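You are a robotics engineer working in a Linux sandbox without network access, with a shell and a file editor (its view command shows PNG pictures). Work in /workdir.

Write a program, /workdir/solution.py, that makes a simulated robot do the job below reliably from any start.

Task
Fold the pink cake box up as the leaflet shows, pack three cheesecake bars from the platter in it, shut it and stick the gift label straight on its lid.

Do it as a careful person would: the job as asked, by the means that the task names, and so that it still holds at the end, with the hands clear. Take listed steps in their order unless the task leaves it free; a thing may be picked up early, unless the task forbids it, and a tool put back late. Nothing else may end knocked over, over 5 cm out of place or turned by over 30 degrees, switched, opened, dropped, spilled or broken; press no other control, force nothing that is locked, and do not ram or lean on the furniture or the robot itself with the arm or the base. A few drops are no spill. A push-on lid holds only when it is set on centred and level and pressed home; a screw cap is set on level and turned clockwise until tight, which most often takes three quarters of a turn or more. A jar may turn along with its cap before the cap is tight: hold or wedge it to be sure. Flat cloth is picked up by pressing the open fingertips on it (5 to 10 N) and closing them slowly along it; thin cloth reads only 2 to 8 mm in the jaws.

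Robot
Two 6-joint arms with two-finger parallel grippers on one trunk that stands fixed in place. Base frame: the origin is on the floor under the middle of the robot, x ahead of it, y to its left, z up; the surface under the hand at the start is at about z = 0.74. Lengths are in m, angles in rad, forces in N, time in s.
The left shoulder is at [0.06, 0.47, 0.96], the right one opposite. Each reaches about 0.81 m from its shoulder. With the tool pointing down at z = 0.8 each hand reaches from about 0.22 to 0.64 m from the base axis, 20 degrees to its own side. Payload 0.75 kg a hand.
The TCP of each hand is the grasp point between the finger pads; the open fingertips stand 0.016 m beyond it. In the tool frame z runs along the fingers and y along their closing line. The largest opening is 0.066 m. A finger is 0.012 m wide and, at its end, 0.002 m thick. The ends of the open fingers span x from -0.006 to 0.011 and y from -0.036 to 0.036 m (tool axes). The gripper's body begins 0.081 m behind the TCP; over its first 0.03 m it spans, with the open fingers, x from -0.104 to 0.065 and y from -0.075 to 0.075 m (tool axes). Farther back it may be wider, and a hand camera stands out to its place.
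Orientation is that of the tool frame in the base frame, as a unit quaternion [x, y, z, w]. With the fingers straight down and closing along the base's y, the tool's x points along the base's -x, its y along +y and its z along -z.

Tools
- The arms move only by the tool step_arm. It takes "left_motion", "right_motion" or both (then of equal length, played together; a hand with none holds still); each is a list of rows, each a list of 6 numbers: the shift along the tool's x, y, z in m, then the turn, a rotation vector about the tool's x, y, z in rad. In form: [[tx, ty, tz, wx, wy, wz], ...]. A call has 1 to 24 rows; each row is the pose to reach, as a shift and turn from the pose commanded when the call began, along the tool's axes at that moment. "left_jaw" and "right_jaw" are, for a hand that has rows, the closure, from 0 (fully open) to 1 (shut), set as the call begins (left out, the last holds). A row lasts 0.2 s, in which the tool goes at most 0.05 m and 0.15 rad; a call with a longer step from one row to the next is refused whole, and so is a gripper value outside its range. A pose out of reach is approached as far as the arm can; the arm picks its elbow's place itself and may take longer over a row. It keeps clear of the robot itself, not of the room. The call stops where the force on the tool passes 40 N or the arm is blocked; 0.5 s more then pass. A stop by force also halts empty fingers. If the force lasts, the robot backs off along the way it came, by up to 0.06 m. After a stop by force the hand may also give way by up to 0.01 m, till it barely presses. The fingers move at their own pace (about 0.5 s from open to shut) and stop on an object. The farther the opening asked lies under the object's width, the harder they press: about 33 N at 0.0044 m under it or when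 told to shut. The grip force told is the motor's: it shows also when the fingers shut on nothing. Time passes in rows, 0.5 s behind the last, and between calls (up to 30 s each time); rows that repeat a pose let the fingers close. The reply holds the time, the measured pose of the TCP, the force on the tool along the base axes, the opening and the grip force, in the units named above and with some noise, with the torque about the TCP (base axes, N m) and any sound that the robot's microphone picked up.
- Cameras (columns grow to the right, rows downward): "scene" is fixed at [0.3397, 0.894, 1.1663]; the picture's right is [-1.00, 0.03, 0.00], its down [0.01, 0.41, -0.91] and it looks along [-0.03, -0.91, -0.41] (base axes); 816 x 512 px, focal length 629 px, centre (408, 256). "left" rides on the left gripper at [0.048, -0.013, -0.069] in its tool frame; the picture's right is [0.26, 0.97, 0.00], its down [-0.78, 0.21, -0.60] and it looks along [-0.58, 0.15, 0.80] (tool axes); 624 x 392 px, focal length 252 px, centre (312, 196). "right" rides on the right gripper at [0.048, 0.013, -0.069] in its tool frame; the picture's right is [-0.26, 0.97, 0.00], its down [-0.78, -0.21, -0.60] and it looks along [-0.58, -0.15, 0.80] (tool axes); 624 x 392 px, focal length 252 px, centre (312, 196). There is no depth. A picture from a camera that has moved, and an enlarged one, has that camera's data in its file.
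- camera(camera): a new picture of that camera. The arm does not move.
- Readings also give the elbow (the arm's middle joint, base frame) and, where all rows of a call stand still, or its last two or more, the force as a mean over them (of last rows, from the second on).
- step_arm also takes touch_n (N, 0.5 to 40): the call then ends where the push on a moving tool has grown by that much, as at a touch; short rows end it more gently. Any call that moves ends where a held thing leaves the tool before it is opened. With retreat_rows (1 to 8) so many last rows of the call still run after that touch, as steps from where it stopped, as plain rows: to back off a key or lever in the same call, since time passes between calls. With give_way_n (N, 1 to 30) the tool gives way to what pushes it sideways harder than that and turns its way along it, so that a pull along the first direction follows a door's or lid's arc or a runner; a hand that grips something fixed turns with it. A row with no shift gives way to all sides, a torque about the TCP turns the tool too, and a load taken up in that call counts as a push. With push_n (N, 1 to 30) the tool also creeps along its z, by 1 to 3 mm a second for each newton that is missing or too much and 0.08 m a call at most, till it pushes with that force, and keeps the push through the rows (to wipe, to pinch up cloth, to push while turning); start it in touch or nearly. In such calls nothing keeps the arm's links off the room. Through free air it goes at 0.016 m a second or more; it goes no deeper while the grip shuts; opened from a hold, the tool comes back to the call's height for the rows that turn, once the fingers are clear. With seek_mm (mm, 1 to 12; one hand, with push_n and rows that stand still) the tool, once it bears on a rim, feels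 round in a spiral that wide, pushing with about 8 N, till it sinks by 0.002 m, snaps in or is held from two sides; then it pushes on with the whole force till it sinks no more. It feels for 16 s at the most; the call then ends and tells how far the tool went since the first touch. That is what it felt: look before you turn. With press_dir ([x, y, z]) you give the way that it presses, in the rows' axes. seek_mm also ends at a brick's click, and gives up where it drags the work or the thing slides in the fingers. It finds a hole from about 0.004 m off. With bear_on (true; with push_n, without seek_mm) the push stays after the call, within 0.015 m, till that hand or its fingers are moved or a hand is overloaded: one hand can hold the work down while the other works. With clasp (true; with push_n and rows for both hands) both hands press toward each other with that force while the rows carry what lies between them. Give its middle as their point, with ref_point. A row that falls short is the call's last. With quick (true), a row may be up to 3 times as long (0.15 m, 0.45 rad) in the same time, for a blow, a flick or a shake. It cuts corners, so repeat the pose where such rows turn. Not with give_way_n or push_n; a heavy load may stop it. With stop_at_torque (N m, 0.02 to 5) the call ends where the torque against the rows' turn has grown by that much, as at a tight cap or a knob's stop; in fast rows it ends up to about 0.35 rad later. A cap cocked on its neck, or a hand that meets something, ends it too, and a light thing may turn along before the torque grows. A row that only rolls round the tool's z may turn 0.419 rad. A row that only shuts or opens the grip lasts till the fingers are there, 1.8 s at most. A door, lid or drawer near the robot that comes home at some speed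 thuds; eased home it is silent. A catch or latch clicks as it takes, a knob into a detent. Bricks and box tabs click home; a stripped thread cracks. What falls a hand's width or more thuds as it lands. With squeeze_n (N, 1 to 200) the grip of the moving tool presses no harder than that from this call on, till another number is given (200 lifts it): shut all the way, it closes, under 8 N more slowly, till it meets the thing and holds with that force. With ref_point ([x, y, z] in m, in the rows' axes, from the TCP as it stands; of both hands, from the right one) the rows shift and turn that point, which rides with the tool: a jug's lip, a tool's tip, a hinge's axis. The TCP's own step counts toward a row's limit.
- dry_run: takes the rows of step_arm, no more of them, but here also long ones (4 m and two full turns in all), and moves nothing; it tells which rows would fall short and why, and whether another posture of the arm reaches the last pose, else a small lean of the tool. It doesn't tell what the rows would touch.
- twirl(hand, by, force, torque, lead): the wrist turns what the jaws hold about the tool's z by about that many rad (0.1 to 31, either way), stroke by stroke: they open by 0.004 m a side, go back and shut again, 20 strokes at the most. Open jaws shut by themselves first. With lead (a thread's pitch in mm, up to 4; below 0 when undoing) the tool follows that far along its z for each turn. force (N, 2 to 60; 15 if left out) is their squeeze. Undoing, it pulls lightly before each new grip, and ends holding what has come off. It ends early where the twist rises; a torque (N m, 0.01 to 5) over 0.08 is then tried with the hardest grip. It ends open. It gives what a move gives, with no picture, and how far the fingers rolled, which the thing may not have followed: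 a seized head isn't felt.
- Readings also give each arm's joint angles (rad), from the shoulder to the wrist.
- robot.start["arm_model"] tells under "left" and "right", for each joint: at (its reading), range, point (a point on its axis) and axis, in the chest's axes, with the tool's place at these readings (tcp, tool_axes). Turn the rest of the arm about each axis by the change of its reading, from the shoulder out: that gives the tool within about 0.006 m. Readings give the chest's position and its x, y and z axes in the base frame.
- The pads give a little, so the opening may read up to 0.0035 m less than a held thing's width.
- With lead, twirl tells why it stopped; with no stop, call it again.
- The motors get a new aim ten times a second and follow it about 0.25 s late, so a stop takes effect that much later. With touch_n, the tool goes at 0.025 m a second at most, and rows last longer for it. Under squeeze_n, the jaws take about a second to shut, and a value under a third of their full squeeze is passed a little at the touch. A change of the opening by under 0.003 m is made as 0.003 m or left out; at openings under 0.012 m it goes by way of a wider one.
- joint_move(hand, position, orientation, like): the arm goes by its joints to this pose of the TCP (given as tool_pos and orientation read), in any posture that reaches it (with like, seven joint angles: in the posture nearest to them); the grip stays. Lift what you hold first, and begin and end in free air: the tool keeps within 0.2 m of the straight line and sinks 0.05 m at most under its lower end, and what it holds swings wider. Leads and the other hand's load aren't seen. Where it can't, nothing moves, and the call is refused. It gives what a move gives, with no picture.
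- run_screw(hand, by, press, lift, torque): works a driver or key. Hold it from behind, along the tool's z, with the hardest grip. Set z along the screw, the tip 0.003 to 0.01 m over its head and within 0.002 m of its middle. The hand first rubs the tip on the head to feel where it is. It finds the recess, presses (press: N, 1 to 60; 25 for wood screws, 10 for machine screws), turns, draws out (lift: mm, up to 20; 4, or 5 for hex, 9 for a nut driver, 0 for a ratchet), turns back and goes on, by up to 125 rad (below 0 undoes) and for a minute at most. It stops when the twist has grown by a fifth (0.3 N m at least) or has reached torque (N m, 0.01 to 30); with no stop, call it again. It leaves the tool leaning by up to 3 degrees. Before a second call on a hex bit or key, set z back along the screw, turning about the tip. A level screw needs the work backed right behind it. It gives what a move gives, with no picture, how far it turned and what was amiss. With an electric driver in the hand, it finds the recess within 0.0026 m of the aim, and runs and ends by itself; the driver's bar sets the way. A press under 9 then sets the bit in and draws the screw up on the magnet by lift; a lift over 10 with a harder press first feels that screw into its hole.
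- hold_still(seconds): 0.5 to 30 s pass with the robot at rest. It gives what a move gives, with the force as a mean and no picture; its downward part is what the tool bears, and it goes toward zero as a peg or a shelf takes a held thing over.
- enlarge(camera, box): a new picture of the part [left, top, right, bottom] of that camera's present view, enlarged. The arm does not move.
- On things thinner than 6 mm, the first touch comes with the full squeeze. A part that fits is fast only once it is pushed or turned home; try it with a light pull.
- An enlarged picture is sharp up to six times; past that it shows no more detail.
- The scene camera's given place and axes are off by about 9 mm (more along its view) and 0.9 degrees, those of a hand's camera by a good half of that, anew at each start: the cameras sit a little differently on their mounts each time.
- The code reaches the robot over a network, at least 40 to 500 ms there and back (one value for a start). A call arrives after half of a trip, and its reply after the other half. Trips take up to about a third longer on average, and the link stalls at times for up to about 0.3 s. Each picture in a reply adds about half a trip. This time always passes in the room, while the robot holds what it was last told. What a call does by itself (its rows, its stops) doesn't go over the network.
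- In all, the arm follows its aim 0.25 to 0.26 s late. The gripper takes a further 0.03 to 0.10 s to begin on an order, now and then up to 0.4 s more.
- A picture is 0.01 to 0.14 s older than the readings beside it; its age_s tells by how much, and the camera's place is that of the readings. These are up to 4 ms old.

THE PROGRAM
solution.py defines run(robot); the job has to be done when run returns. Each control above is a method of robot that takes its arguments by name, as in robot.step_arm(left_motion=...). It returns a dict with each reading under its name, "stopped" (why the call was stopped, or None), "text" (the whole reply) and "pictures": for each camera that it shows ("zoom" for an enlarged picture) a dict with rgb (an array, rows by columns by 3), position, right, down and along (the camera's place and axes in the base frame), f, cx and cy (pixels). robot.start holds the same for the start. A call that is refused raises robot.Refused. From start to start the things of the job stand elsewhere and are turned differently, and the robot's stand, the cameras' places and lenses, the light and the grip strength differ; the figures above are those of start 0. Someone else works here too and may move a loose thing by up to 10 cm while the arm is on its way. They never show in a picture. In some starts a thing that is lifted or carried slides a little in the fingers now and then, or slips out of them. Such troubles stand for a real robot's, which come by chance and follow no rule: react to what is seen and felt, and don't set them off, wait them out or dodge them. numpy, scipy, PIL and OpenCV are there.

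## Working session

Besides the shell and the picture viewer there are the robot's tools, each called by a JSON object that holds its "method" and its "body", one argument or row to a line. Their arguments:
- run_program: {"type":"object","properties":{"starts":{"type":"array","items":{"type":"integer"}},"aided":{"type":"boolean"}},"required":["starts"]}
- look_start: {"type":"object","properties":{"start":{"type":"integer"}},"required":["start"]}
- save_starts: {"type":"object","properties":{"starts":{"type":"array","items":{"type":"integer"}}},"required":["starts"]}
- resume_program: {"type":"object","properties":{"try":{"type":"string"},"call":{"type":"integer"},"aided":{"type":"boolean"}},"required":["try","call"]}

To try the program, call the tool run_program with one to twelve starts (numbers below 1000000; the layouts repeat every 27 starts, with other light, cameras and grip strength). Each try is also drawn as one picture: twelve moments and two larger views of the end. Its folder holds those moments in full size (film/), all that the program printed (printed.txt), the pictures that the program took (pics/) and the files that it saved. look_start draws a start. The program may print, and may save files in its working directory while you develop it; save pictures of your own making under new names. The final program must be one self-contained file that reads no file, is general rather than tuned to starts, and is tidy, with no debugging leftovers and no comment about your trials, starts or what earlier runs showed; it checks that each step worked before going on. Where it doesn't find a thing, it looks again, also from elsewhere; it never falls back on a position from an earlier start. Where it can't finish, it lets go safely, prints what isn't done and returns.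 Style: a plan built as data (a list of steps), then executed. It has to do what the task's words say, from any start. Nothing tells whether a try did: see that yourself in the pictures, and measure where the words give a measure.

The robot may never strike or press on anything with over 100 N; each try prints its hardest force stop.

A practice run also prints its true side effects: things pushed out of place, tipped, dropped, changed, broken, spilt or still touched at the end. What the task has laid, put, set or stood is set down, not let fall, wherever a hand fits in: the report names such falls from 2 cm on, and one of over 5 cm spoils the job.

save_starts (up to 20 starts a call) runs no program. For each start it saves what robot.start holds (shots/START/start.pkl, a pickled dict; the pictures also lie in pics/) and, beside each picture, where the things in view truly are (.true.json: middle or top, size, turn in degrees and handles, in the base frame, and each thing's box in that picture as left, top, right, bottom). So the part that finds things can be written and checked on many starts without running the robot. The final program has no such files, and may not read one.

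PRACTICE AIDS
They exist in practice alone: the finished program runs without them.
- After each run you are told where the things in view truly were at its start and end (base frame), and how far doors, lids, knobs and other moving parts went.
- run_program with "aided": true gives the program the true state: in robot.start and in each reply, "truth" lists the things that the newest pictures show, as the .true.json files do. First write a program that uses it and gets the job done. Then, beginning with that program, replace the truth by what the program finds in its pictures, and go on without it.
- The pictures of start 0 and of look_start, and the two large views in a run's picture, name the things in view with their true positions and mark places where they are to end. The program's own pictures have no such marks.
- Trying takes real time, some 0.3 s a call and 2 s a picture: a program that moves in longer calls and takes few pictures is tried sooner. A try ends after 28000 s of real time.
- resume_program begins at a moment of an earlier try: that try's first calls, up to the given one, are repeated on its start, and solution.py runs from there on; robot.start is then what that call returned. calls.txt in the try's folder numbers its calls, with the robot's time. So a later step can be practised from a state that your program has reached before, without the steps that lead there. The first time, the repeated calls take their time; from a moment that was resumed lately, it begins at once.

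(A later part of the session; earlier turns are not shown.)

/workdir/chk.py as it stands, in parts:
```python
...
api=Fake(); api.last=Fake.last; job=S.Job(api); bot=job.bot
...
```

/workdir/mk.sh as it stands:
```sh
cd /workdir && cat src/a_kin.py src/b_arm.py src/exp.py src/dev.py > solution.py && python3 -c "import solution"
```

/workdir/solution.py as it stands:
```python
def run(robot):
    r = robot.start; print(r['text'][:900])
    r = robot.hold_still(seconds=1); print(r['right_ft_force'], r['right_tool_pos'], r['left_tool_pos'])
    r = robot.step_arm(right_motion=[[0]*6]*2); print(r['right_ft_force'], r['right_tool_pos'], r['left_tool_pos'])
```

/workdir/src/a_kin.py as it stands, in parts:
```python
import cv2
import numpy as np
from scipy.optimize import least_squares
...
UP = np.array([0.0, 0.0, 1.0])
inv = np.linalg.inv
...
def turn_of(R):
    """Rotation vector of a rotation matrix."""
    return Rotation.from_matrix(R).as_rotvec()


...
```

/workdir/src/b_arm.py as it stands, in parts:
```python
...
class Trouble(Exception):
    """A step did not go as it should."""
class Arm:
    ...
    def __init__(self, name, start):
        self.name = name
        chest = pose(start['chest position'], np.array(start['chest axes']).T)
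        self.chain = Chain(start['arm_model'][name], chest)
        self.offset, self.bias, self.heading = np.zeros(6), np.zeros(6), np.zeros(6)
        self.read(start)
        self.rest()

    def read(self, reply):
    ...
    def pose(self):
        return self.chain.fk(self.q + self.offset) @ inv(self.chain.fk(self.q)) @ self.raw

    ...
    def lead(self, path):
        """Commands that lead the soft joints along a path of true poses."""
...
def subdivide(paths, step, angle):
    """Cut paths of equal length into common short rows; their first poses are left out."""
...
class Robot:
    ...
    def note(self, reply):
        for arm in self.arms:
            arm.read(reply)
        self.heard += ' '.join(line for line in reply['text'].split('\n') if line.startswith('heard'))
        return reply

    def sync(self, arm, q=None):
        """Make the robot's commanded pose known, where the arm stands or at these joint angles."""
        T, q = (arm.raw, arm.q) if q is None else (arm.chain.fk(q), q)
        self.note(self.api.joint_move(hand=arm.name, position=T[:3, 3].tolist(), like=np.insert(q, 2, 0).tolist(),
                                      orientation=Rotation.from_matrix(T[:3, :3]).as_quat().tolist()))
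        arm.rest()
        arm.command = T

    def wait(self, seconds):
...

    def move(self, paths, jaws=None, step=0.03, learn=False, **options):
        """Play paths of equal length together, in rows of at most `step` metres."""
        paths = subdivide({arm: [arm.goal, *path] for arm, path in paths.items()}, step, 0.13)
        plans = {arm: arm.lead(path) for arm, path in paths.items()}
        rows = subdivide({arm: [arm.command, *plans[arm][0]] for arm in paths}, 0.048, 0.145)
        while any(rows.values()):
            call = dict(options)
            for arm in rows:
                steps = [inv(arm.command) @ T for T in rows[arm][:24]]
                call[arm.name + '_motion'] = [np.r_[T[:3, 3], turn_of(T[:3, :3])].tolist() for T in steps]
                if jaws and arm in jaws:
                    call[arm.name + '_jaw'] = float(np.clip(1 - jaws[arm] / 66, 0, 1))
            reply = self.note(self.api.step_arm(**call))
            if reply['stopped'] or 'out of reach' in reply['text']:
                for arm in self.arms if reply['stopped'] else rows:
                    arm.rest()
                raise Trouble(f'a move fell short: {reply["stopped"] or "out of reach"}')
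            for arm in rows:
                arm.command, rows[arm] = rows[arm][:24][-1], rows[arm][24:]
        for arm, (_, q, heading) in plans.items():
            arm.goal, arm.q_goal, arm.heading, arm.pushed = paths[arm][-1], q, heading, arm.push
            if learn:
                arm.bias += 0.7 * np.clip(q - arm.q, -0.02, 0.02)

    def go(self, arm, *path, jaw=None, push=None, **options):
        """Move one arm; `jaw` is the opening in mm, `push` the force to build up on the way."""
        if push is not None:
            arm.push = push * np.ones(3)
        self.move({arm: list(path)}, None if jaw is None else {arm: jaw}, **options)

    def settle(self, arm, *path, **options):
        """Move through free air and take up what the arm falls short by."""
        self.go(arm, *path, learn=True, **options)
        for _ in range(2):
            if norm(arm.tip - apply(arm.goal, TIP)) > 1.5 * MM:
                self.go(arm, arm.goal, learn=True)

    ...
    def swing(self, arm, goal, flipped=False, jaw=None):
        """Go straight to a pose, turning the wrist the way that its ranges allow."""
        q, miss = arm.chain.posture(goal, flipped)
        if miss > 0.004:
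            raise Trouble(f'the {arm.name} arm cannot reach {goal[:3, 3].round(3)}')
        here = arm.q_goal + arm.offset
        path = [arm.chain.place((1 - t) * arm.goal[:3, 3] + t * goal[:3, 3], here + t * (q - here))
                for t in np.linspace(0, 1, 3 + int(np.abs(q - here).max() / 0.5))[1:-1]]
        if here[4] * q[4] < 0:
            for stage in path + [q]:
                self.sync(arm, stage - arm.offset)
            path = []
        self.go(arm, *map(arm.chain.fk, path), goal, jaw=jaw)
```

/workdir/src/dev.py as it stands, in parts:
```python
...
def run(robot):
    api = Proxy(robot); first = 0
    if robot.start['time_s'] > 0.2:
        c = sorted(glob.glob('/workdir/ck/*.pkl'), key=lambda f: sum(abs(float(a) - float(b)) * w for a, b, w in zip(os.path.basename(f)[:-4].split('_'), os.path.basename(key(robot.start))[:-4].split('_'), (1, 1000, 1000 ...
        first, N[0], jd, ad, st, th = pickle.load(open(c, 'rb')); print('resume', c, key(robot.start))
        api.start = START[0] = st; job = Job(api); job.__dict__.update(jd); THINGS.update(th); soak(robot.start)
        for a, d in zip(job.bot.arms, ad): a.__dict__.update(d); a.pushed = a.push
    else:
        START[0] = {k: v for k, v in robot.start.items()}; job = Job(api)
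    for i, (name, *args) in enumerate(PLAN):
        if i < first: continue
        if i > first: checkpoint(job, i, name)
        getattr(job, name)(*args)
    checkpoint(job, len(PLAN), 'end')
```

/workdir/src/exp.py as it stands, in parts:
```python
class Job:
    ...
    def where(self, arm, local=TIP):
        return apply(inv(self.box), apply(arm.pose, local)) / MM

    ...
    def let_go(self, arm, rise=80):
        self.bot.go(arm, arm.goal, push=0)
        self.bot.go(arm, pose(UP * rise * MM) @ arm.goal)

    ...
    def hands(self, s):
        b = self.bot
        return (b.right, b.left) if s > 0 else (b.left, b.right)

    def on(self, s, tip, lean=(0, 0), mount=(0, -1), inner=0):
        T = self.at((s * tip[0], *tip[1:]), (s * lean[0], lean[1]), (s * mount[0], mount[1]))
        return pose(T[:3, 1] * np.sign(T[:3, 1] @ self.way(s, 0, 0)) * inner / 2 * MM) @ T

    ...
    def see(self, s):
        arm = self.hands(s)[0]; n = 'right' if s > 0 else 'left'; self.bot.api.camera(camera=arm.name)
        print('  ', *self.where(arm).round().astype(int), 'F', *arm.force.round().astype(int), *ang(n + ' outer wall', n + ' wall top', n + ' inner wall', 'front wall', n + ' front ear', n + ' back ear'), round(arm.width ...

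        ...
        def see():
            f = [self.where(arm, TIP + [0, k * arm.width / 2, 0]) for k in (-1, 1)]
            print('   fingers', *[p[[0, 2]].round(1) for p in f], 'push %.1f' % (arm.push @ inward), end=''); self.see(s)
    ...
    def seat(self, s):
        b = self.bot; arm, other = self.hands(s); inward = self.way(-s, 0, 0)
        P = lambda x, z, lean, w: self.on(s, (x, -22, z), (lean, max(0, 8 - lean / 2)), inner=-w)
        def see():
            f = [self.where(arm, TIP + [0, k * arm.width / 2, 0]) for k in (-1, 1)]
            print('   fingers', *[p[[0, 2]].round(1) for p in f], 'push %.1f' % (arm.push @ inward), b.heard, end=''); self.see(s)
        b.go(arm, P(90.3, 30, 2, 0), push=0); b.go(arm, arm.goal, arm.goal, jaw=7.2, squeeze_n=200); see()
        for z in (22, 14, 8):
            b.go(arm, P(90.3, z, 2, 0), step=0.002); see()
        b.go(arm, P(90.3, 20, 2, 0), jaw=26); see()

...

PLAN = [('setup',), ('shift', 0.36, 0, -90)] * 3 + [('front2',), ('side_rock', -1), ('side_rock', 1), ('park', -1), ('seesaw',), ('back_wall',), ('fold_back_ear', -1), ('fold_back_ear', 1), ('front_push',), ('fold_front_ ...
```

```bash
cd /workdir && cat runs/060_start5/printed.txt | cut -c1-260 && cat chk.py && tail -5 runs/060_start5/calls.txt | cut -c1-300
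```

```text
resume /workdir/ck/538.10_0.3162_0.3312.pkl /workdir/ck/538.10_0.3161_0.3313.pkl
  hold [ 47.7 -23.5   3.6] [-0.63486482 -2.54684836 21.20511691]
   -164 -4 47 F 3 -6 -1 4.5 8.6 74.3 87.5 79.5 80.6 1.9
   -100 -3 110 F -4 5 1 84.1 -2.8 10.1 83.7 88.5 88.3 1.8
   -146 -5 95 F 0 0 0 44.7 -1.0 23.5 83.6 79.7 80.8 55.9
== call 332 t=591 next 18:crease_top | BW=82 FW=84 LBE=81 LFE=80 LIW=24 LOW=45 RBE=82 RFE=77 RIW=22 | ([0.356, 0.0, 0.741], -83.0, 0)
   -138 -9 47 F -1 1 0 44.7 -1.0 23.5 83.6 79.7 80.8 55.9
   -114 -7 64 F -1 3 0 71.6 -0.9 9.1 81.8 85.5 85.3 2.2
   -148 -6 33 F 0 2 3 26.0 85.5 11.2 81.8 79.6 80.8 2.2
   -116 -7 122 F 0 0 -1 44.0 48.6 22.9 81.8 79.6 80.8 30.3
== call 347 t=610 next 19:roll | BW=81 FW=82 LBE=81 LFE=80 LIW=23 LOW=44 LWT=49 RBE=82 RFE=77 RIW=22 | ([0.356, 0.0, 0.741], -83.0, 0)
   fingers [-127.2   42.6] [-73.4  77.7] push 2.0   -100 -23 60 F -2 3 1 63.9 60.4 40.3 81.0 83.3 83.3 64.2
   fingers [-113.4   44.2] [-59.4  79.1] push 2.0   -86 -23 62 F -1 3 1 65.5 60.4 41.5 81.0 83.8 83.7 64.3
   fingers [-111.7   46.6] [-70.4  75.3] push 2.0   -91 -24 61 F 1 -2 -1 68.8 59.6 41.2 80.8 84.5 84.5 50.3
   fingers [-97.7  48.1] [-56.4  77.2] push 3.7   -77 -23 63 F -1 2 0 86.4 50.0 34.0 80.8 88.7 88.7 50.5
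   fingers [-96.5  48.3] [-51.4  70.7] push 3.7   -74 -23 60 F 0 3 2 86.8 56.6 37.7 80.8 88.8 88.8 50.4
   fingers [-96.7  45.6] [-48.9  61.3] push 2.4   -73 -23 53 F 0 2 2 86.8 63.4 42.5 80.8 88.8 88.8 50.3
   fingers [-97.5  41.3] [-48.   50.4] push 2.4   -73 -22 46 F -1 2 1 85.3 68.1 51.5 80.8 88.4 88.4 50.3
   fingers [-95.3  40.5] [-54.9  41.9] push 2.4   -75 -23 41 F 0 2 3 88.2 72.2 60.7 81.0 89.1 89.1 40.4
   fingers [-95.   37.7] [-64.7  38.9] push 2.4   -80 -25 38 F 1 -2 0 88.2 73.4 72.0 81.1 89.1 89.1 30.4
   TEXT 385 step_arm ['stopped in row 1 (left hand): the held thing left the tool; the commanded pose is now the measured one']
Traceback (most recent call last):
  File "solution.py", line 603, in run
    getattr(job, name)(*args)
    ~~~~~~~~~~~~~~~~~~^^^^^^^
  File "solution.py", line 526, in roll
    b.go(arm, P(X - 1, z, 2, w)); b.insist(arm, arm.goal, arm.goal, jaw=w, along=inward); see()
                                  ~~~~~~~~^^^^^^^^^^^^^^^^^^^^^^^^^^^^^^^^^^^^^^^^^^^^^^
  File "solution.py", line 276, in insist
    self.go(arm, arm.goal, push=arm.push + along * (np.clip(force + 0.8 * short / give, -most, most) - force))
    ~~~~~~~^^^^^^^^^^^^^^^^^^^^^^^^^^^^^^^^^^^^^^^^^^^^^^^^^^^^^^^^^^^^^^^^^^^^^^^^^^^^^^^^^^^^^^^^^^^^^^^^^^^
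  File "solution.py", line 258, in go
    self.move({arm: list(path)}, None if jaw is None else {arm: jaw}, **options)
    ~~~~~~~~~^^^^^^^^^^^^^^^^^^^^^^^^^^^^^^^^^^^^^^^^^^^^^^^^^^^^^^^^^^^^^^^^^^^
  File "solution.py", line 246, in move
    raise Trouble(f'a move fell short: {reply["stopped"] or "out of reach"}')
<run_path>.Trouble: a move fell short: stopped in row 1 (left hand): the held thing left the tool; the commanded pose is now the measured one
"""dry check of the plan's reach with a perfect robot"""
import pickle,numpy as np,sys,solution as S
from scipy.spatial.transform import Rotation
st=pickle.load(open('shots/5/start.pkl','rb'))
class Fake:
    start=st
    def __init__(s): s.r=dict(st); s.r['text']=''; s.last=s.r
    def camera(s,**k): return {}
    def enlarge(s,**k): return {}
Fake.last={"left_ft_torque":[0,0,0],"right_ft_torque":[0,0,0]}
api=Fake(); api.last=Fake.last; job=S.Job(api); bot=job.bot
def line():
    f=sys._getframe(2)
    while f.f_code.co_name in ('go','swing','settle','move'): f=f.f_back
    return open('solution.py').read().split('\n')[f.f_lineno-1].strip()[:70]
HP=np.array([(x,y,z) for x in(-22,26) for y in(-75,75) for z in(-62,-85)]+[(62,y,z) for y in(-25,25) for z in(-65,-85)]+[(x,y,z) for x in(-104,-60) for y in(-21,21) for z in(-85,-120)])*.001
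def move(paths,jaws=None,step=0.03,learn=False,**o):
    paths=S.subdivide({a:[a.goal,*p] for a,p in paths.items()},0.03,0.13)
    for a,p in paths.items():
        q=a.q_goal; lo=9; zz=9
        for T in p:
            q,e=a.chain.ik(T,q); lo=min(lo,abs(q[4]))
            tip=S.apply(T,S.TIP); zz=min(zz,S.apply(T,HP)[:,2].min()-0.74)
            if e>0.002: print('   UNREACH',a.name,line(),tip.round(3),round(e,3),q.round(2)); q=a.chain.posture(p[-1])[0]; break
        if zz<0.025: print('   LOW',a.name,line(),round(zz,3))
        if lo<0.3: print('   SINGULAR',a.name,line(),lo)
        a.q=a.q_goal=q; a.raw=a.goal=a.command=p[-1]; a.force=-a.push
def sync(a,q=None):
    if q is not None: a.q=a.q_goal=q; a.raw=a.goal=a.command=a.chain.fk(q)
bot.move=move; bot.sync=sync; bot.wait=lambda s:None
box=[S.pose([0.286,0.003,0.74],S.turn(S.UP*np.radians(-90)))]; S.true_box=lambda:box[0]
S.THINGS["pink cake box"]=dict(centre=[0,0,0],yaw=0,tilt=0)
S.print=lambda *a,**k:None
for name,*args in S.PLAN:
    print(name,args)
    if name=='setup': job.locate(); continue
    if name=='shift': box[0]=S.pose([args[0],args[1],0.74],S.turn(S.UP*np.radians(args[2])))
    try: getattr(job,name)(*args)
    except S.Trouble as e: print('   TROUBLE',e); job.locate()
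381 642.6 s camera
382 643.8 s step_arm
383 645.1 s step_arm
384 646.0 s step_arm
385 647.5 s step_arm
```

```bash
cd /workdir && python3 - <<'E'
s=open('src/b_arm.py').read()
old=s[s.index("    def move(self, paths"):s.index("    def go(self, arm")]
new='''    def play(self, rows, jaws, options):
        """Send one call of rows; tell how many of them were played and what stopped them."""
        call = dict(options)
        for arm in rows:
            steps = [inv(arm.command) @ T for T in rows[arm]]
            call[arm.name + '_motion'] = [np.r_[T[:3, 3], turn_of(T[:3, :3])].tolist() for T in steps]
            if arm in jaws:
                call[arm.name + '_jaw'] = float(np.clip(1 - jaws[arm] / 66, 0, 1))
        reply = self.note(self.api.step_arm(**call))
        stop = reply['stopped'] or ('out of reach' if 'out of reach' in reply['text'] else None)
        for arm in rows:
            arm.command = arm.raw if stop else rows[arm][-1]
        if reply['stopped']:  # a stop also takes back the command of the idle arm
            for arm in self.arms:
                arm.synced = False
                if arm not in rows:
                    back, arm.command = arm.command, arm.raw
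                    self.play(subdivide({arm: [arm.raw, back]}, 0.048, 0.145), {}, {})
        return stop

    def move(self, paths, jaws={}, step=0.03, learn=False, **options):
        """Play paths of equal length together, in rows of at most `step` metres."""
        paths = subdivide({arm: [arm.goal, *path] for arm, path in paths.items()}, step, 0.13)
        plans = {arm: arm.lead(path) for arm, path in paths.items()}
        rest, slips = {arm: plans[arm][0] for arm in paths}, 0
        while any(rest.values()):
            rows = subdivide({arm: [arm.command, *rest[arm]] for arm in paths}, 0.048, 0.145)
            stop = self.play({arm: rows[arm][:24] for arm in rows}, jaws, options)
            done = 24
            if stop and 'left the tool' in stop and slips < 4:
                done, slips = int(re.search(r'row (\\d+)', stop).group(1)) - 1, slips + 1
            elif stop:
                for arm in rows:
                    arm.rest()
                raise Trouble(f'a move fell short: {stop}')
            rest = {arm: rows[arm][done:] for arm in rows}
        for arm, (_, q, heading) in plans.items():
            arm.goal, arm.q_goal, arm.heading, arm.pushed = paths[arm][-1], q, heading, arm.push
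            if learn:
                arm.bias += 0.7 * np.clip(q - arm.q, -0.02, 0.02)

'''
s=s.replace(old,new).replace("None if jaw is None else {arm: jaw}","{} if jaw is None else {arm: jaw}")
s=s.replace("        arm.rest()\n        arm.command = T\n","        arm.rest()\n        arm.command, arm.synced = T, True\n")
s=s.replace("        self.read(start)\n        self.rest()\n","        self.synced = False\n        self.read(start)\n        self.rest()\n")
s=s.replace('''        here = arm.q_goal + arm.offset
''','''        if not arm.synced:
            self.sync(arm)
        here = arm.q_goal + arm.offset
''')
open('src/b_arm.py','w').write(s)
s=open('src/a_kin.py').read()
s=s.replace("import cv2\n","import re\n\nimport cv2\n",1)
open('src/a_kin.py','w').write(s)
s=open('src/dev.py').read()
s=s.replace("a.__dict__.update(d); a.pushed = a.push","a.synced = True; a.__dict__.update(d); a.pushed = a.push")
open('src/dev.py','w').write(s)
E
sh mk.sh; python3 chk.py 2>&1 | tail -22
```

```text
seesaw []
back_wall []
   LOW left b.go(L, G(45), step=0.01) 0.023
   LOW left b.go(L, *[G(x) for x in range(60, 141, 10)], push=-6 * UP, step=0.01); 0.016
   LOW left b.go(L, *[L.goal] * 2, jaw=36, push=0); self.peek(R) 0.016
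   LOW left b.go(L, *[L.goal] * 5, jaw=0, push=-4 * UP); self.peek(L); print(L.wid 0.016
   LOW left b.go(L, *[G(x) for x in (130, 120, 108)], self.back_ear(-1, -3, 92), p 0.021
fold_back_ear [-1]
fold_back_ear [1]
front_push []
fold_front_ear [-1]
fold_front_ear [1]
lift_side [-1]
crease_top [-1]
roll [-1]
seat [-1]
press_top [-1]
lift_side [1]
crease_top [1]
roll [1]
seat [1]
press_top [1]
```

{"method": "resume_program", "body": {
  "try": "runs/060_start5",
  "call": 347,
  "aided": true
}}

```text
start 5: the program ran to its end; ended at 800 s after 180 calls; force stops 0; side effects: cakebox is still touched; picture: runs/062_start5/film.png
truly, at the start (base frame, m): pink cake box middle [0.286, 0.003, 0.741], turned -90.0 degrees; cheesecake bar middle [0.465, 0.371, 0.758], turned 20.0 degrees; pink cake box inside top [0.29, 0.003, 0.743], turned -90.0 degrees; cheesecake bar middle [0.493, 0.299, 0.758], turned 25.0 degrees; cheesecake bar middle [0.436, 0.444, 0.758], turned 24.0 degrees; gift label middle [0.562, -0.331, 0.815], turned -124.0 degrees; platter middle [0.465, 0.371, 0.743], turned 22.0 degrees; pink cake box right outer wall middle [0.287, -0.122, 0.741], turned to -0.0 degrees (shut 90.0, open 0.0); pink cake box right wall top middle [0.287, -0.157, 0.741], turned to 0.0 degrees (shut 90.0, open 0.0); pink cake box right front ear middle [0.2, -0.112, 0.741], turned to -0.0 degrees (shut 90.0, open 0.0); pink cake box front wall middle [0.199, 0.003, 0.741], turned to -0.0 degrees (shut 90.0, open 0.0); pink cake box right back ear middle [0.373, -0.111, 0.741], turned to 0.0 degrees (shut 90.0, open 0.0); pink cake box back wall middle [0.374, 0.004, 0.741], turned to -0.0 degrees (shut 90.0, open 0.0); pink cake box right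 inner wall middle [0.287, -0.191, 0.741], turned to 0.0 degrees (shut 90.0, open 0.0); pink cake box right lid wing middle [0.462, -0.101, 0.741], turned to 0.0 degrees (shut 90.0, open 0.0); pink cake box left outer wall middle [0.286, 0.128, 0.741], turned to -0.0 degrees (shut 90.0, open 0.0)
truly, at the end (base frame, m): pink cake box middle [0.356, 0.001, 0.741], turned -83.0 degrees; pink cake box inside top [0.36, 0.001, 0.743], turned -83.0 degrees; gift label middle [0.562, -0.331, 0.815], turned -124.0 degrees; pink cake box left front ear middle [0.309, 0.09, 0.775], turned to 79.5 degrees (shut 90.0, open 0.0); pink cake box right inner wall middle [0.368, -0.103, 0.807], turned to 68.9 degrees (shut 90.0, open 0.0); pink cake box left outer wall middle [0.342, 0.117, 0.763], turned to 41.6 degrees (shut 90.0, open 0.0); pink cake box front wall middle [0.295, -0.006, 0.772], turned to 82.4 degrees (shut 90.0, open 0.0); pink cake box left back ear middle [0.38, 0.098, 0.775], turned to 80.7 degrees (shut 90.0, open 0.0); pink cake box left inner wall middle [0.343, 0.112, 0.803], turned to 65.2 degrees (shut 90.0, open 0.0); pink cake box right wall top middle [0.371, -0.132, 0.793], turned to 41.6 degrees (shut 90.0, open 0.0); pink cake box right lid wing middle [0.44, -0.095, 0.859], turned to 0.1 degrees (shut 90.0, open 0.0); pink cake box right front ear middle [0.331, -0.097, 0.775], turned to 80.2 degrees (shut 90.0, open 0.0); pink cake box left wall top middle [0.339, 0.14, 0.787], turned to 48.6 degrees (shut 90.0, open 0.0); pink cake box right outer wall middle [0.369, -0.112, 0.766], turned to 49.7 degrees (shut 90.0, open 0.0); pink cake box right back ear middle [0.402, -0.089, 0.775], turned to 80.1 degrees (shut 90.0, open 0.0); pink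 cake box back wall middle [0.416, 0.008, 0.773], turned to 82.3 degrees (shut 90.0, open 0.0)
truly, parts that move: pink cake box right outer wall turns from 90 (shut) to 0 (open) degrees: -0 at the start, -0 to 90.4 on the way, 49.7 at the end; pink cake box right wall top turns from 90 (shut) to 0 (open) degrees: 0 at the start, -2.7 to 76.3 on the way, 41.6 at the end; pink cake box right front ear turns from 90 (shut) to 0 (open) degrees: -0 at the start, -0 to 92.7 on the way, 80.2 at the end; pink cake box front wall turns from 90 (shut) to 0 (open) degrees: -0 at the start, -0 to 87.5 on the way, 82.4 at the end; pink cake box right back ear turns from 90 (shut) to 0 (open) degrees: 0 at the start, 0 to 90 on the way, 80.1 at the end; pink cake box back wall turns from 90 (shut) to 0 (open) degrees: -0 at the start, -0 to 89 on the way, 82.3 at the end; pink cake box right inner wall turns from 90 (shut) to 0 (open) degrees: 0 at the start, 0 to 118.8 on the way, 68.9 at the end; pink cake box right lid wing turns from 90 (shut) to 0 (open) degrees: 0 at the start, 0 to 0.1 on the way, 0.1 at the end
1 78.7 None None 30.3
== call 460 t=740 next 24:roll | BW=82 FW=79 LBE=81 LFE=80 LIW=65 LOW=42 LWT=49 RIW=22 RWT=42 | ([0.355, 0.0, 0.741], -83.0, 0)
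   fingers [69.7 77.6] [123.4  42.3] push 2.0   97 -24 60 F -2 -2 0 72.4 53.1 42.3 78.5 84.7 85.7 64.3
   fingers [54.1 79.7] [107.9  44.5] push 2.0   81 -24 62 F -1 -2 0 73.5 52.4 43.3 78.5 85.0 85.9 64.3
   fingers [66.  74.1] [107.   45.1] push 2.0   87 -25 60 F 1 0 -1 74.6 53.9 45.0 78.4 85.3 86.2 50.3
   fingers [54.  75.9] [95.4 47. ] push -0.2   75 -23 61 F -1 -2 1 89.4 46.4 36.8 78.4 89.9 89.4 50.4
   fingers [52.7 68.8] [97.7 46.3] push -0.2   75 -21 58 F -1 -2 1 86.6 53.9 43.2 78.4 88.6 88.8 50.3
   fingers [50.3 59. ] [98.  43.3] push 0.2   74 -21 51 F -1 -2 1 86.1 59.5 49.3 78.4 88.5 88.7 50.3
   fingers [47.3 48.7] [96.8 39.7] push 0.2   72 -22 44 F -1 -3 2 87.8 63.5 55.4 78.4 88.9 89.0 50.3
   fingers [55.2 41.1] [95.6 39.8] push 0.2   75 -22 40 F 0 -3 3 89.3 64.3 67.9 78.6 92.7 89.4 40.4
   fingers [63.5 38.9] [95.9 37.8] push 0.2   80 -23 38 F 2 2 0 88.6 63.5 79.2 78.8 90.0 89.2 32.5
   TEXT 495 step_arm ['stopped in row 2 (right hand): the held thing left the tool; the commanded pose is now the measured one']
   fingers [72.6 38.4] [95.7 37.6] push 0.2   84 -23 38 F 0 1 -4 88.8 61.4 93.7 79.4 89.2 89.3 23.1
== call 499 t=778 next 25:seat | FW=80 LBE=81 LFE=80 LIW=65 LOW=42 RBE=89 RFE=89 RIW=94 ROW=89 RWT=61 | ([0.355, 0.0, 0.741], -84.0, 0)
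   fingers [84.4 36. ] [94.4 35.6] push 0.0    89 -22 36 F -2 -3 1 90.1 61.7 114.6 80.1 90.2 89.8 10.0
   fingers [85.5 36.1] [94.2 35.7] push 0.0    90 -22 36 F -6 -9 15 90.4 60.8 118.8 80.9 90.0 90.0 8.7
   fingers [85.3 32.2] [94.3 31.8] push 0.0    90 -20 32 F -6 -9 18 90.4 61.2 118.4 81.2 90.0 90.0 9.0
   fingers [85.3 26.7] [94.3 26.3] push 0.0    90 -18 26 F -5 -9 18 90.3 62.0 117.7 81.6 89.9 89.9 9.0
   fingers [76.5 25.9] [102.5  24.7] push 0.0    89 -20 25 F 1 2 -2 89.4 59.8 107.4 81.7 89.4 89.4 26.0
== call 511 t=788 next 26:press_top | FW=82 LBE=81 LFE=80 LIW=65 LOW=42 RBE=89 RFE=89 RIW=107 ROW=89 RWT=60 | ([0.356, 0.001, 0.741], -83.0, 0)
   86 -18 88 F -1 1 -2 51.4 42.8 68.9 81.7 80.2 82.4 25.8
   90 -13 70 F 0 0 3 50.0 44.5 72.2 81.7 79.7 82.3 0.0
   89 -12 69 F 0 0 18 50.7 43.7 73.1 81.7 81.4 82.3 0.0
   90 -12 69 F 0 0 26 50.4 41.5 75.6 82.2 80.5 81.2 0.0
   91 -12 104 F 0 0 -1 None 41.6 68.9 82.4 80.2 None 0.0
== call 527 t=800 next 27:end | FW=82 LBE=81 LFE=80 LIW=65 LOW=42 LWT=49 RFE=80 RIW=69 RWT=42 | ([0.356, 0.001, 0.741], -83.0, 0)
```

```bash
cd /workdir && cut -c1-220 runs/062_start5/printed.txt | head -48
```

```text
resume /workdir/ck/609.50_0.3343_0.3397.pkl /workdir/ck/609.50_0.3343_0.3398.pkl
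   fingers [-125.4   43.2] [-71.5  78.2] push 2.0   -98 -24 61 F -1 3 0 63.7 60.8 40.6 81.0 83.3 83.2 64.2
   fingers [-111.5   44.4] [-57.6  79.4] push 2.0   -85 -24 62 F 0 4 1 68.0 58.8 41.1 81.0 84.4 84.4 64.3
   fingers [-109.5   46.1] [-68.4  75.3] push 2.0   -89 -25 61 F 0 -1 -1 71.5 58.5 40.4 80.9 85.2 85.2 50.4
   fingers [-97.8  47.2] [-56.6  76.2] push 2.0   -77 -23 62 F -2 3 0 85.4 51.5 35.2 80.9 88.5 88.5 50.4
   fingers [-96.1  46.9] [-51.   69.4] push 2.0   -74 -23 58 F -2 2 1 87.5 57.4 38.4 80.9 89.0 89.0 50.4
   fingers [-97.5  43.7] [-49.7  59.3] push 0.9   -74 -24 52 F -1 2 0 85.5 65.3 44.1 80.9 88.5 88.5 50.3
   fingers [-97.6  39.6] [-48.1  48.5] push 0.9   -73 -23 44 F -1 1 1 85.4 66.9 54.5 80.9 88.5 88.4 50.3
   fingers [-96.   39.2] [-54.   40.6] push 0.9   -75 -23 40 F -1 2 1 87.4 71.9 61.5 81.0 88.9 88.9 42.1
   fingers [-95.3  37.8] [-65.1  39. ] push 0.9   -80 -26 38 F 1 -3 -2 88.2 73.4 72.2 81.2 89.1 89.1 30.3
   fingers [-95.1  36.9] [-72.   37.9] push -0.6   -84 -26 37 F 1 -4 0 88.6 73.5 82.3 81.4 89.2 89.2 23.1
== call 387 t=649 next 20:seat | BW=81 FW=81 LBE=89 LFE=89 LIW=82 LOW=89 LWT=74 RBE=82 RFE=77 | ([0.356, 0.0, 0.741], -83.0, 0)
   fingers [-94.   33.6] [-82.2  34.1] push 0.0    -88 -26 34 F 0 -2 5 89.5 71.4 102.8 81.8 89.5 89.5 11.8
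   fingers [-93.3  33.5] [-83.3  33.9] push 0.0    -88 -26 34 F -6 7 21 90.2 69.0 108.3 82.0 90.6 90.6 10.0
   fingers [-93.   28.9] [-82.7  29.4] push 0.0    -88 -25 29 F -6 8 25 90.3 68.9 108.9 82.2 90.8 90.8 10.3
   fingers [-93.6  16.9] [-84.   17.3] push 0.0    -89 -23 17 F -3 3 16 89.9 70.7 109.3 82.4 89.5 89.5 9.6
   fingers [-106.8   16.1] [-80.7  16.7] push 0.0    -94 -23 16 F 1 -1 -1 89.8 70.5 108.5 82.5 89.5 89.5 26.1
== call 399 t=660 next 21:press_top | BW=82 FW=82 LBE=90 LFE=90 LIW=108 LOW=90 LWT=70 RBE=82 RFE=77 | ([0.356, 0.0, 0.741], -83.0, 0)
   -94 -23 77 F -1 0 -2 89.8 70.5 108.5 82.5 89.5 89.5 26.1
   -91 -11 69 F -2 4 3 90.0 69.2 109.5 82.5 89.5 89.5 0.0
   -90 -11 69 F -2 4 17 90.4 68.6 110.2 82.5 90.3 90.4 0.0
   -90 -11 69 F -1 4 29 90.5 68.6 110.1 82.5 90.5 90.6 0.0
   -87 -9 107 F 0 1 -1 51.7 47.2 65.3 82.5 80.9 80.9 0.0
== call 415 t=672 next 22:lift_side | BW=82 FW=82 LBE=81 LFE=81 LIW=65 LWT=47 RBE=82 RFE=77 | ([0.356, 0.0, 0.741], -83.0, 0)
  hold [-47.4 -22.2   5. ] [-0.61093473 -1.85277344 25.81180331]
   164 -6 44 F 3 5 0 2.0 6.3 80.8 82.5 76.6 82.1 1.9
   97 -6 110 F -2 -4 -1 86.6 -2.7 7.4 80.0 None None 1.8
   143 -7 98 F 2 2 -1 46.3 -1.2 21.7 80.0 None None 55.6
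== call 446 t=722 next 23:crease_top | FW=80 LBE=81 LFE=80 LIW=65 LOW=42 LWT=49 RIW=22 ROW=46 | ([0.355, 0.0, 0.741], -83.0, 0)
   136 -7 50 F 1 1 1 46.3 -1.2 21.7 80.0 76.9 82.3 55.6
   115 -8 61 F -1 -3 0 70.3 1.1 9.7 78.7 84.2 85.3 2.1
   150 -8 32 F 0 0 4 26.7 76.3 21.5 78.7 76.7 82.3 2.7
   117 -10 119 F 1 0 -2 None 42.4 22.1 78.7 None None 30.3
== call 460 t=740 next 24:roll | BW=82 FW=79 LBE=81 LFE=80 LIW=65 LOW=42 LWT=49 RIW=22 RWT=42 | ([0.355, 0.0, 0.741], -83.0, 0)
   fingers [69.7 77.6] [123.4  42.3] push 2.0   97 -24 60 F -2 -2 0 72.4 53.1 42.3 78.5 84.7 85.7 64.3
   fingers [54.1 79.7] [107.9  44.5] push 2.0   81 -24 62 F -1 -2 0 73.5 52.4 43.3 78.5 85.0 85.9 64.3
   fingers [66.  74.1] [107.   45.1] push 2.0   87 -25 60 F 1 0 -1 74.6 53.9 45.0 78.4 85.3 86.2 50.3
   fingers [54.  75.9] [95.4 47. ] push -0.2   75 -23 61 F -1 -2 1 89.4 46.4 36.8 78.4 89.9 89.4 50.4
   fingers [52.7 68.8] [97.7 46.3] push -0.2   75 -21 58 F -1 -2 1 86.6 53.9 43.2 78.4 88.6 88.8 50.3
   fingers [50.3 59. ] [98.  43.3] push 0.2   74 -21 51 F -1 -2 1 86.1 59.5 49.3 78.4 88.5 88.7 50.3
   fingers [47.3 48.7] [96.8 39.7] push 0.2   72 -22 44 F -1 -3 2 87.8 63.5 55.4 78.4 88.9 89.0 50.3
   fingers [55.2 41.1] [95.6 39.8] push 0.2   75 -22 40 F 0 -3 3 89.3 64.3 67.9 78.6 92.7 89.4 40.4
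   fingers [63.5 38.9] [95.9 37.8] push 0.2   80 -23 38 F 2 2 0 88.6 63.5 79.2 78.8 90.0 89.2 32.5
   TEXT 495 step_arm ['stopped in row 2 (right hand): the held thing left the tool; the commanded pose is now the measured one']
   fingers [72.6 38.4] [95.7 37.6] push 0.2   84 -23 38 F 0 1 -4 88.8 61.4 93.7 79.4 89.2 89.3 23.1
== call 499 t=778 next 25:seat | FW=80 LBE=81 LFE=80 LIW=65 LOW=42 RBE=89 RFE=89 RIW=94 ROW=89 RWT=61 | ([0.355, 0.0, 0.741], -84.0, 0)
   fingers [84.4 36. ] [94.4 35.6] push 0.0    89 -22 36 F -2 -3 1 90.1 61.7 114.6 80.1 90.2 89.8 10.0
   fingers [85.5 36.1] [94.2 35.7] push 0.0    90 -22 36 F -6 -9 15 90.4 60.8 118.8 80.9 90.0 90.0 8.7
```

View /workdir/runs/062_start5/film.png

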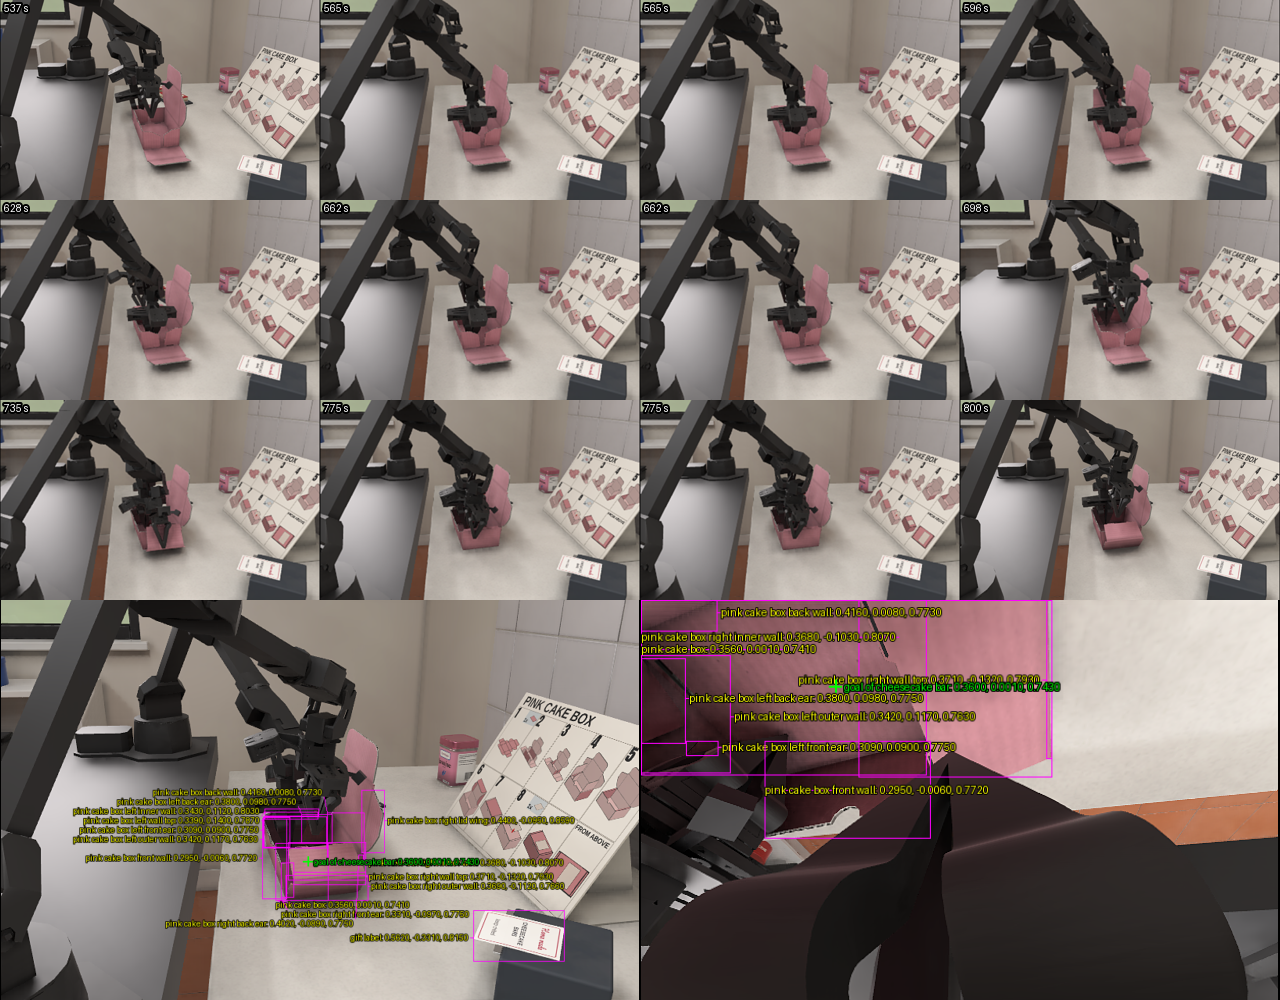

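```bash
cd /workdir && python3 - <<'E'
s=open('src/exp.py').read()
old=s[s.index("        b.go(arm, P(90.3, 30, 2, 0), push=0)"):s.index("PLAN = [")]
new='''        b.go(arm, P(95, 28, 2, 23), push=0, step=0.005); see()
        b.go(arm, P(90.3, 28, 1, 0), jaw=12); b.go(arm, *[arm.goal] * 4, jaw=0, squeeze_n=200); see()
        b.go(arm, *[arm.goal] * 2, jaw=0, squeeze_n=13); see()
        for z in (18, 10, 2):
            b.go(arm, P(90.3, z, 1, 0), step=0.002); see()
        b.go(arm, P(90.3, self.where(arm)[2], 2, 0)); b.go(arm, arm.goal, jaw=30, squeeze_n=200); see()

    def press_top(self, s):
        b = self.bot; arm, other = self.hands(s)
        b.go(arm, pose(UP * 0.08) @ arm.goal); self.see(s)
        P = lambda z: self.on(s, (87.5, -8, z), (3, -8), (1, 0))
        b.swing(arm, self.on(s, (150, -30, 120), (3, -8), (1, 0)), jaw=0)
        b.settle(arm, P(95), P(78)); b.go(arm, P(68)); self.see(s)
        for f in (12, 24):
            b.go(arm, P(67), P(67), push=-f * UP); print(b.heard, end=''); self.see(s)
        self.let_go(arm, 40); self.see(s)

'''
s=s.replace(old,new)
open('src/exp.py','w').write(s)
E
sh mk.sh; python3 chk.py 2>&1 | tail -12
```

```text
fold_front_ear [-1]
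fold_front_ear [1]
lift_side [-1]
crease_top [-1]
roll [-1]
seat [-1]
press_top [-1]
lift_side [1]
crease_top [1]
roll [1]
seat [1]
press_top [1]
```

{"method": "resume_program", "body": {
  "try": "runs/062_start5",
  "call": 387,
  "aided": true
}}

```text
start 5: the program ran to its end; ended at 818 s after 153 calls; force stops 0; side effects: cakebox is still touched; picture: runs/063_start5/film.png
truly, at the start (base frame, m): pink cake box middle [0.286, 0.003, 0.741], turned -90.0 degrees; cheesecake bar middle [0.465, 0.371, 0.758], turned 20.0 degrees; pink cake box inside top [0.29, 0.003, 0.743], turned -90.0 degrees; cheesecake bar middle [0.493, 0.299, 0.758], turned 25.0 degrees; cheesecake bar middle [0.436, 0.444, 0.758], turned 24.0 degrees; gift label middle [0.562, -0.331, 0.815], turned -124.0 degrees; platter middle [0.465, 0.371, 0.743], turned 22.0 degrees; pink cake box right outer wall middle [0.287, -0.122, 0.741], turned to -0.0 degrees (shut 90.0, open 0.0); pink cake box right wall top middle [0.287, -0.157, 0.741], turned to 0.0 degrees (shut 90.0, open 0.0); pink cake box right front ear middle [0.2, -0.112, 0.741], turned to -0.0 degrees (shut 90.0, open 0.0); pink cake box front wall middle [0.199, 0.003, 0.741], turned to -0.0 degrees (shut 90.0, open 0.0); pink cake box right back ear middle [0.373, -0.111, 0.741], turned to 0.0 degrees (shut 90.0, open 0.0); pink cake box back wall middle [0.374, 0.004, 0.741], turned to -0.0 degrees (shut 90.0, open 0.0); pink cake box right inner wall middle [0.287, -0.191, 0.741], turned to 0.0 degrees (shut 90.0, open 0.0); pink cake box right lid wing middle [0.462, -0.101, 0.741], turned to 0.0 degrees (shut 90.0, open 0.0); pink cake box left outer wall middle [0.286, 0.128,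 0.741], turned to -0.0 degrees (shut 90.0, open 0.0)
truly, at the end (base frame, m): pink cake box middle [0.356, -0.001, 0.741], turned -83.0 degrees; cheesecake bar middle [0.493, 0.299, 0.758], turned 25.0 degrees; gift label middle [0.562, -0.331, 0.815], turned -124.0 degrees; pink cake box left front ear middle [0.313, 0.085, 0.772], turned to 89.5 degrees (shut 90.0, open 0.0); pink cake box left inner wall middle [0.345, 0.085, 0.774], turned to 91.9 degrees (shut 90.0, open 0.0); pink cake box left outer wall middle [0.344, 0.092, 0.773], turned to 89.6 degrees (shut 90.0, open 0.0); pink cake box right wall top middle [0.367, -0.09, 0.805], turned to 88.5 degrees (shut 90.0, open 0.0); pink cake box left wall top middle [0.345, 0.089, 0.805], turned to 87.4 degrees (shut 90.0, open 0.0); pink cake box front wall middle [0.299, -0.008, 0.773], turned to 89.4 degrees (shut 90.0, open 0.0); pink cake box left back ear middle [0.376, 0.092, 0.772], turned to 89.5 degrees (shut 90.0, open 0.0); pink cake box right lid wing middle [0.426, -0.098, 0.86], turned to 0.1 degrees (shut 90.0, open 0.0); pink cake box right inner wall middle [0.366, -0.087, 0.774], turned to 90.8 degrees (shut 90.0, open 0.0); pink cake box right outer wall middle [0.367, -0.094, 0.773], turned to 89.6 degrees (shut 90.0, open 0.0); pink cake box back wall middle [0.412, 0.006, 0.773], turned to 89.4 degrees (shut 90.0, open 0.0); pink cake box lid middle [0.413, 0.006, 0.859], turned to -0.2 degrees (shut 90.0, open 0.0); pink cake box tuck flap middle [0.414, 0.006, 0.942], turned to 0.0 degrees (shut 90.0, open 0.0)
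truly, parts that move: pink cake box right outer wall turns from 90 (shut) to 0 (open) degrees: -0 at the start, -0 to 90.4 on the way, 89.6 at the end; pink cake box right wall top turns from 90 (shut) to 0 (open) degrees: 0 at the start, -3.2 to 89.5 on the way, 88.5 at the end; pink cake box right front ear turns from 90 (shut) to 0 (open) degrees: -0 at the start, -0 to 90 on the way, 89.5 at the end; pink cake box front wall turns from 90 (shut) to 0 (open) degrees: -0 at the start, -0 to 89.4 on the way, 89.4 at the end; pink cake box right back ear turns from 90 (shut) to 0 (open) degrees: 0 at the start, 0 to 90 on the way, 89.5 at the end; pink cake box back wall turns from 90 (shut) to 0 (open) degrees: -0 at the start, -0 to 89.4 on the way, 89.4 at the end; pink cake box right inner wall turns from 90 (shut) to 0 (open) degrees: 0 at the start, 0 to 107.7 on the way, 90.8 at the end; pink cake box right lid wing turns from 90 (shut) to 0 (open) degrees: 0 at the start, 0 to 0.1 on the way, 0.1 at the end
 60 F 2 0 -1 74.1 54.5 44.8 87.7 87.8 87.9 50.3
   fingers [55.  76.5] [96.3 47.4] push 2.0   76 -22 62 F -2 -3 0 90.0 46.0 35.9 87.7 89.6 89.6 50.5
   fingers [51.2 68.6] [96.3 46.3] push 2.0   74 -21 57 F -2 -2 3 90.2 52.7 40.5 87.8 89.8 89.8 50.3
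   fingers [48.7 59.8] [96.4 43.8] push 2.0   73 -21 52 F -1 -2 1 90.3 58.0 46.1 87.8 89.8 89.8 50.4
   fingers [46.7 48.9] [96.4 39.7] push 2.0   72 -21 44 F -1 -3 2 90.4 64.2 52.4 87.8 90.0 90.0 50.5
   fingers [55.2 40. ] [95.8 38.8] push 2.0   75 -22 39 F -1 -5 5 90.4 69.4 62.6 87.8 90.0 90.0 40.6
   fingers [66.3 39.1] [96.6 38.1] push 3.3   81 -22 39 F -1 -4 -2 89.6 74.6 69.7 87.9 89.5 89.5 30.3
   fingers [73.6 37.9] [95.8 37.1] push 3.3   85 -22 37 F 0 -1 1 90.4 79.2 76.7 87.9 90.0 90.0 22.2
== call 500 t=779 next 25:seat | BW=88 FW=88 LFE=90 LIW=92 LOW=90 LWT=88 RBE=90 RFE=90 RIW=77 ROW=90 RWT=79 | ([0.356, -0.001, 0.741], -83.0, 0)
   fingers [75.2 27.4] [96.9 26.7] push 0.0 heard: click, click   86 -22 27 F -1 -2 3 88.9 88.5 74.8 87.9 89.4 89.4 21.7
   fingers [87.8 26.6] [96.1 26.4] push 0.0 heard: click, click   92 -22 26 F 0 1 4 89.9 72.5 107.7 87.3 89.5 89.5 8.3
   fingers [87.7 26.6] [96.2 26.4] push 0.0 heard: click, click   92 -22 26 F 0 1 5 89.9 72.5 107.7 87.3 89.5 89.5 8.5
   fingers [87.3 26.5] [96.  26.3] push 0.0 heard: click, click   92 -22 26 F -4 -6 18 90.1 72.9 107.2 87.3 89.7 89.7 8.7
   TEXT 510 step_arm ['heard: click, click']
   fingers [87.1 19.5] [96.  19.3] push 0.0 heard: click, clickheard: click, click   92 -20 19 F -4 -5 17 90.0 80.4 100.0 89.0 89.6 89.6 8.9
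   fingers [87.4 12.9] [96.6 12.7] push 0.0 heard: click, clickheard: click, click   92 -19 13 F -3 -6 17 90.0 80.4 99.9 89.0 89.6 89.6 9.2
   fingers [77.4 11.9] [107.2  10.9] push 0.0 heard: click, clickheard: click, click   92 -20 11 F 1 2 -2 89.6 79.8 99.5 89.1 89.5 89.5 29.8
== call 517 t=795 next 26:press_top | BW=89 FW=89 LFE=90 LIW=92 LOW=90 LWT=87 RBE=90 RFE=90 RIW=100 ROW=90 RWT=80 | ([0.356, -0.001, 0.741], -83.0, 0)
   93 -21 90 F 0 0 -1 89.6 79.8 99.5 89.2 89.5 89.5 29.8
   84 -6 72 F 1 -1 1 89.6 79.8 99.5 89.4 89.5 89.5 0.0
heard: click, clickheard: click, click   84 -7 68 F -1 -1 14 90.4 80.0 99.3 89.4 89.9 90.0 0.0
heard: click, clickheard: click, click   85 -6 67 F 1 1 21 89.6 89.4 90.9 89.4 89.5 89.5 0.0
   83 -6 109 F 1 -1 -2 89.6 88.5 90.8 89.4 89.5 89.5 0.0
== call 540 t=818 next 27:end | BW=89 FW=89 LFE=90 LIW=92 LOW=90 LWT=87 RBE=90 RFE=90 RIW=91 ROW=90 RWT=88 | ([0.356, -0.001, 0.741], -83.0, 0)
```

```bash
cd /workdir && cut -c1-200 runs/063_start5/printed.txt | head -32
```

```text
resume /workdir/ck/648.60_0.3290_0.3398.pkl /workdir/ck/648.60_0.3291_0.3398.pkl
   fingers [-95.   27.9] [-72.2  28.6] push 0.0    -84 -26 28 F -2 1 3 88.9 72.6 89.5 81.5 89.3 None 22.8
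   fingers [-93.4  27.9] [-85.2  28.1] push 0.0    -89 -26 28 F 1 -4 1 89.9 69.7 110.4 82.1 89.5 None 8.3
   fingers [-93.8  27.9] [-85.1  28.1] push 0.0    -89 -26 28 F 1 -4 1 89.9 69.6 110.4 82.2 89.5 None 8.7
   fingers [-93.4  27.7] [-84.7  27.9] push 0.0    -89 -25 28 F -4 4 19 90.0 70.8 109.3 82.4 89.6 None 8.7
   fingers [-93.6  19.8] [-84.6  20. ] push 0.0    -89 -24 20 F -4 5 18 90.1 73.9 106.3 82.7 89.6 None 9.0
   fingers [-93.6  13.2] [-84.4  13.5] push 0.0    -89 -23 13 F -4 4 19 89.9 76.0 104.2 82.9 89.5 None 9.2
   fingers [-108.3   10.8] [-78.5  11.7] push 0.0    -93 -24 11 F 2 -2 -1 89.7 76.2 102.9 83.0 89.5 None 29.8
== call 404 t=664 next 21:press_top | BW=83 FW=83 LFE=90 LIW=103 LOW=90 LWT=76 RBE=82 RFE=77 | ([0.356, 0.0, 0.741], -83.0, 0)
   -93 -23 91 F -1 0 -2 89.7 76.2 102.9 83.0 89.5 None 29.8
   -86 -7 70 F -1 1 1 89.7 76.2 102.9 83.0 89.5 89.5 0.0
   TEXT 420 step_arm ['heard: click, click']
heard: click, click   -86 -7 68 F -3 2 14 90.0 80.3 99.0 83.1 90.1 90.1 0.0
heard: click, click   -85 -7 68 F 0 1 23 89.8 88.1 92.3 88.0 89.5 None 0.0
   -85 -7 111 F 0 1 -2 89.5 88.0 91.4 88.0 89.5 None 0.0
== call 427 t=687 next 22:lift_side | BW=88 FW=88 LFE=90 LIW=91 LOW=90 LWT=88 RBE=82 RFE=77 | ([0.356, 0.0, 0.741], -83.0, 0)
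  hold [-47.5 -21.9   5.1] [-0.32423154  1.94290348 22.51587311]
   165 -6 44 F 3 4 0 1.0 7.5 80.4 88.1 76.6 82.1 1.8
   98 -6 112 F -2 -4 -1 86.6 -2.8 7.8 87.5 89.1 None 1.9
   144 -7 99 F 3 2 -2 45.8 -1.3 21.7 87.7 None None 55.6
== call 450 t=727 next 23:crease_top | BW=88 FW=88 LBE=90 LFE=90 LIW=91 LOW=90 LWT=88 RIW=22 ROW=46 | ([0.355, -0.001, 0.741], -83.0, 0)
   136 -8 49 F -1 -1 2 45.6 -1.3 21.7 87.8 83.9 84.3 55.6
   117 -9 61 F 0 -1 -4 69.1 3.1 9.3 87.8 87.2 87.3 2.1
   151 -9 32 F -1 0 3 27.2 76.4 21.4 87.9 79.4 82.3 2.9
   119 -8 119 F 0 0 -1 42.7 42.4 21.8 87.2 82.8 None 30.3
== call 464 t=746 next 24:roll | BW=88 FW=87 LFE=90 LIW=91 LOW=90 LWT=88 RFE=83 RIW=22 ROW=43 RWT=42 | ([0.355, -0.001, 0.741], -83.0, 0)
   fingers [69.6 77.9] [123.4  42.6] push 2.0   96 -22 60 F -2 -2 1 72.3 53.7 42.0 87.6 87.5 87.7 64.3
   fingers [54.6 79.6] [108.5  44.5] push 2.0   82 -22 62 F -2 -3 1 74.4 53.2 42.0 87.6 87.8 87.9 64.3
   fingers [67.5 74.2] [108.7  45.3] push 2.0   88 -23 60 F 2 0 -1 74.1 54.5 44.8 87.7 87.8 87.9 50.3
   fingers [55.  76.5] [96.3 47.4] push 2.0   76 -22 62 F -2 -3 0 90.0 46.0 35.9 87.7 89.6 89.6 50.5
   fingers [51.2 68.6] [96.3 46.3] push 2.0   74 -21 57 F -2 -2 3 90.2 52.7 40.5 87.8 89.8 89.8 50.3
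   fingers [48.7 59.8] [96.4 43.8] push 2.0   73 -21 52 F -1 -2 1 90.3 58.0 46.1 87.8 89.8 89.8 50.4
```

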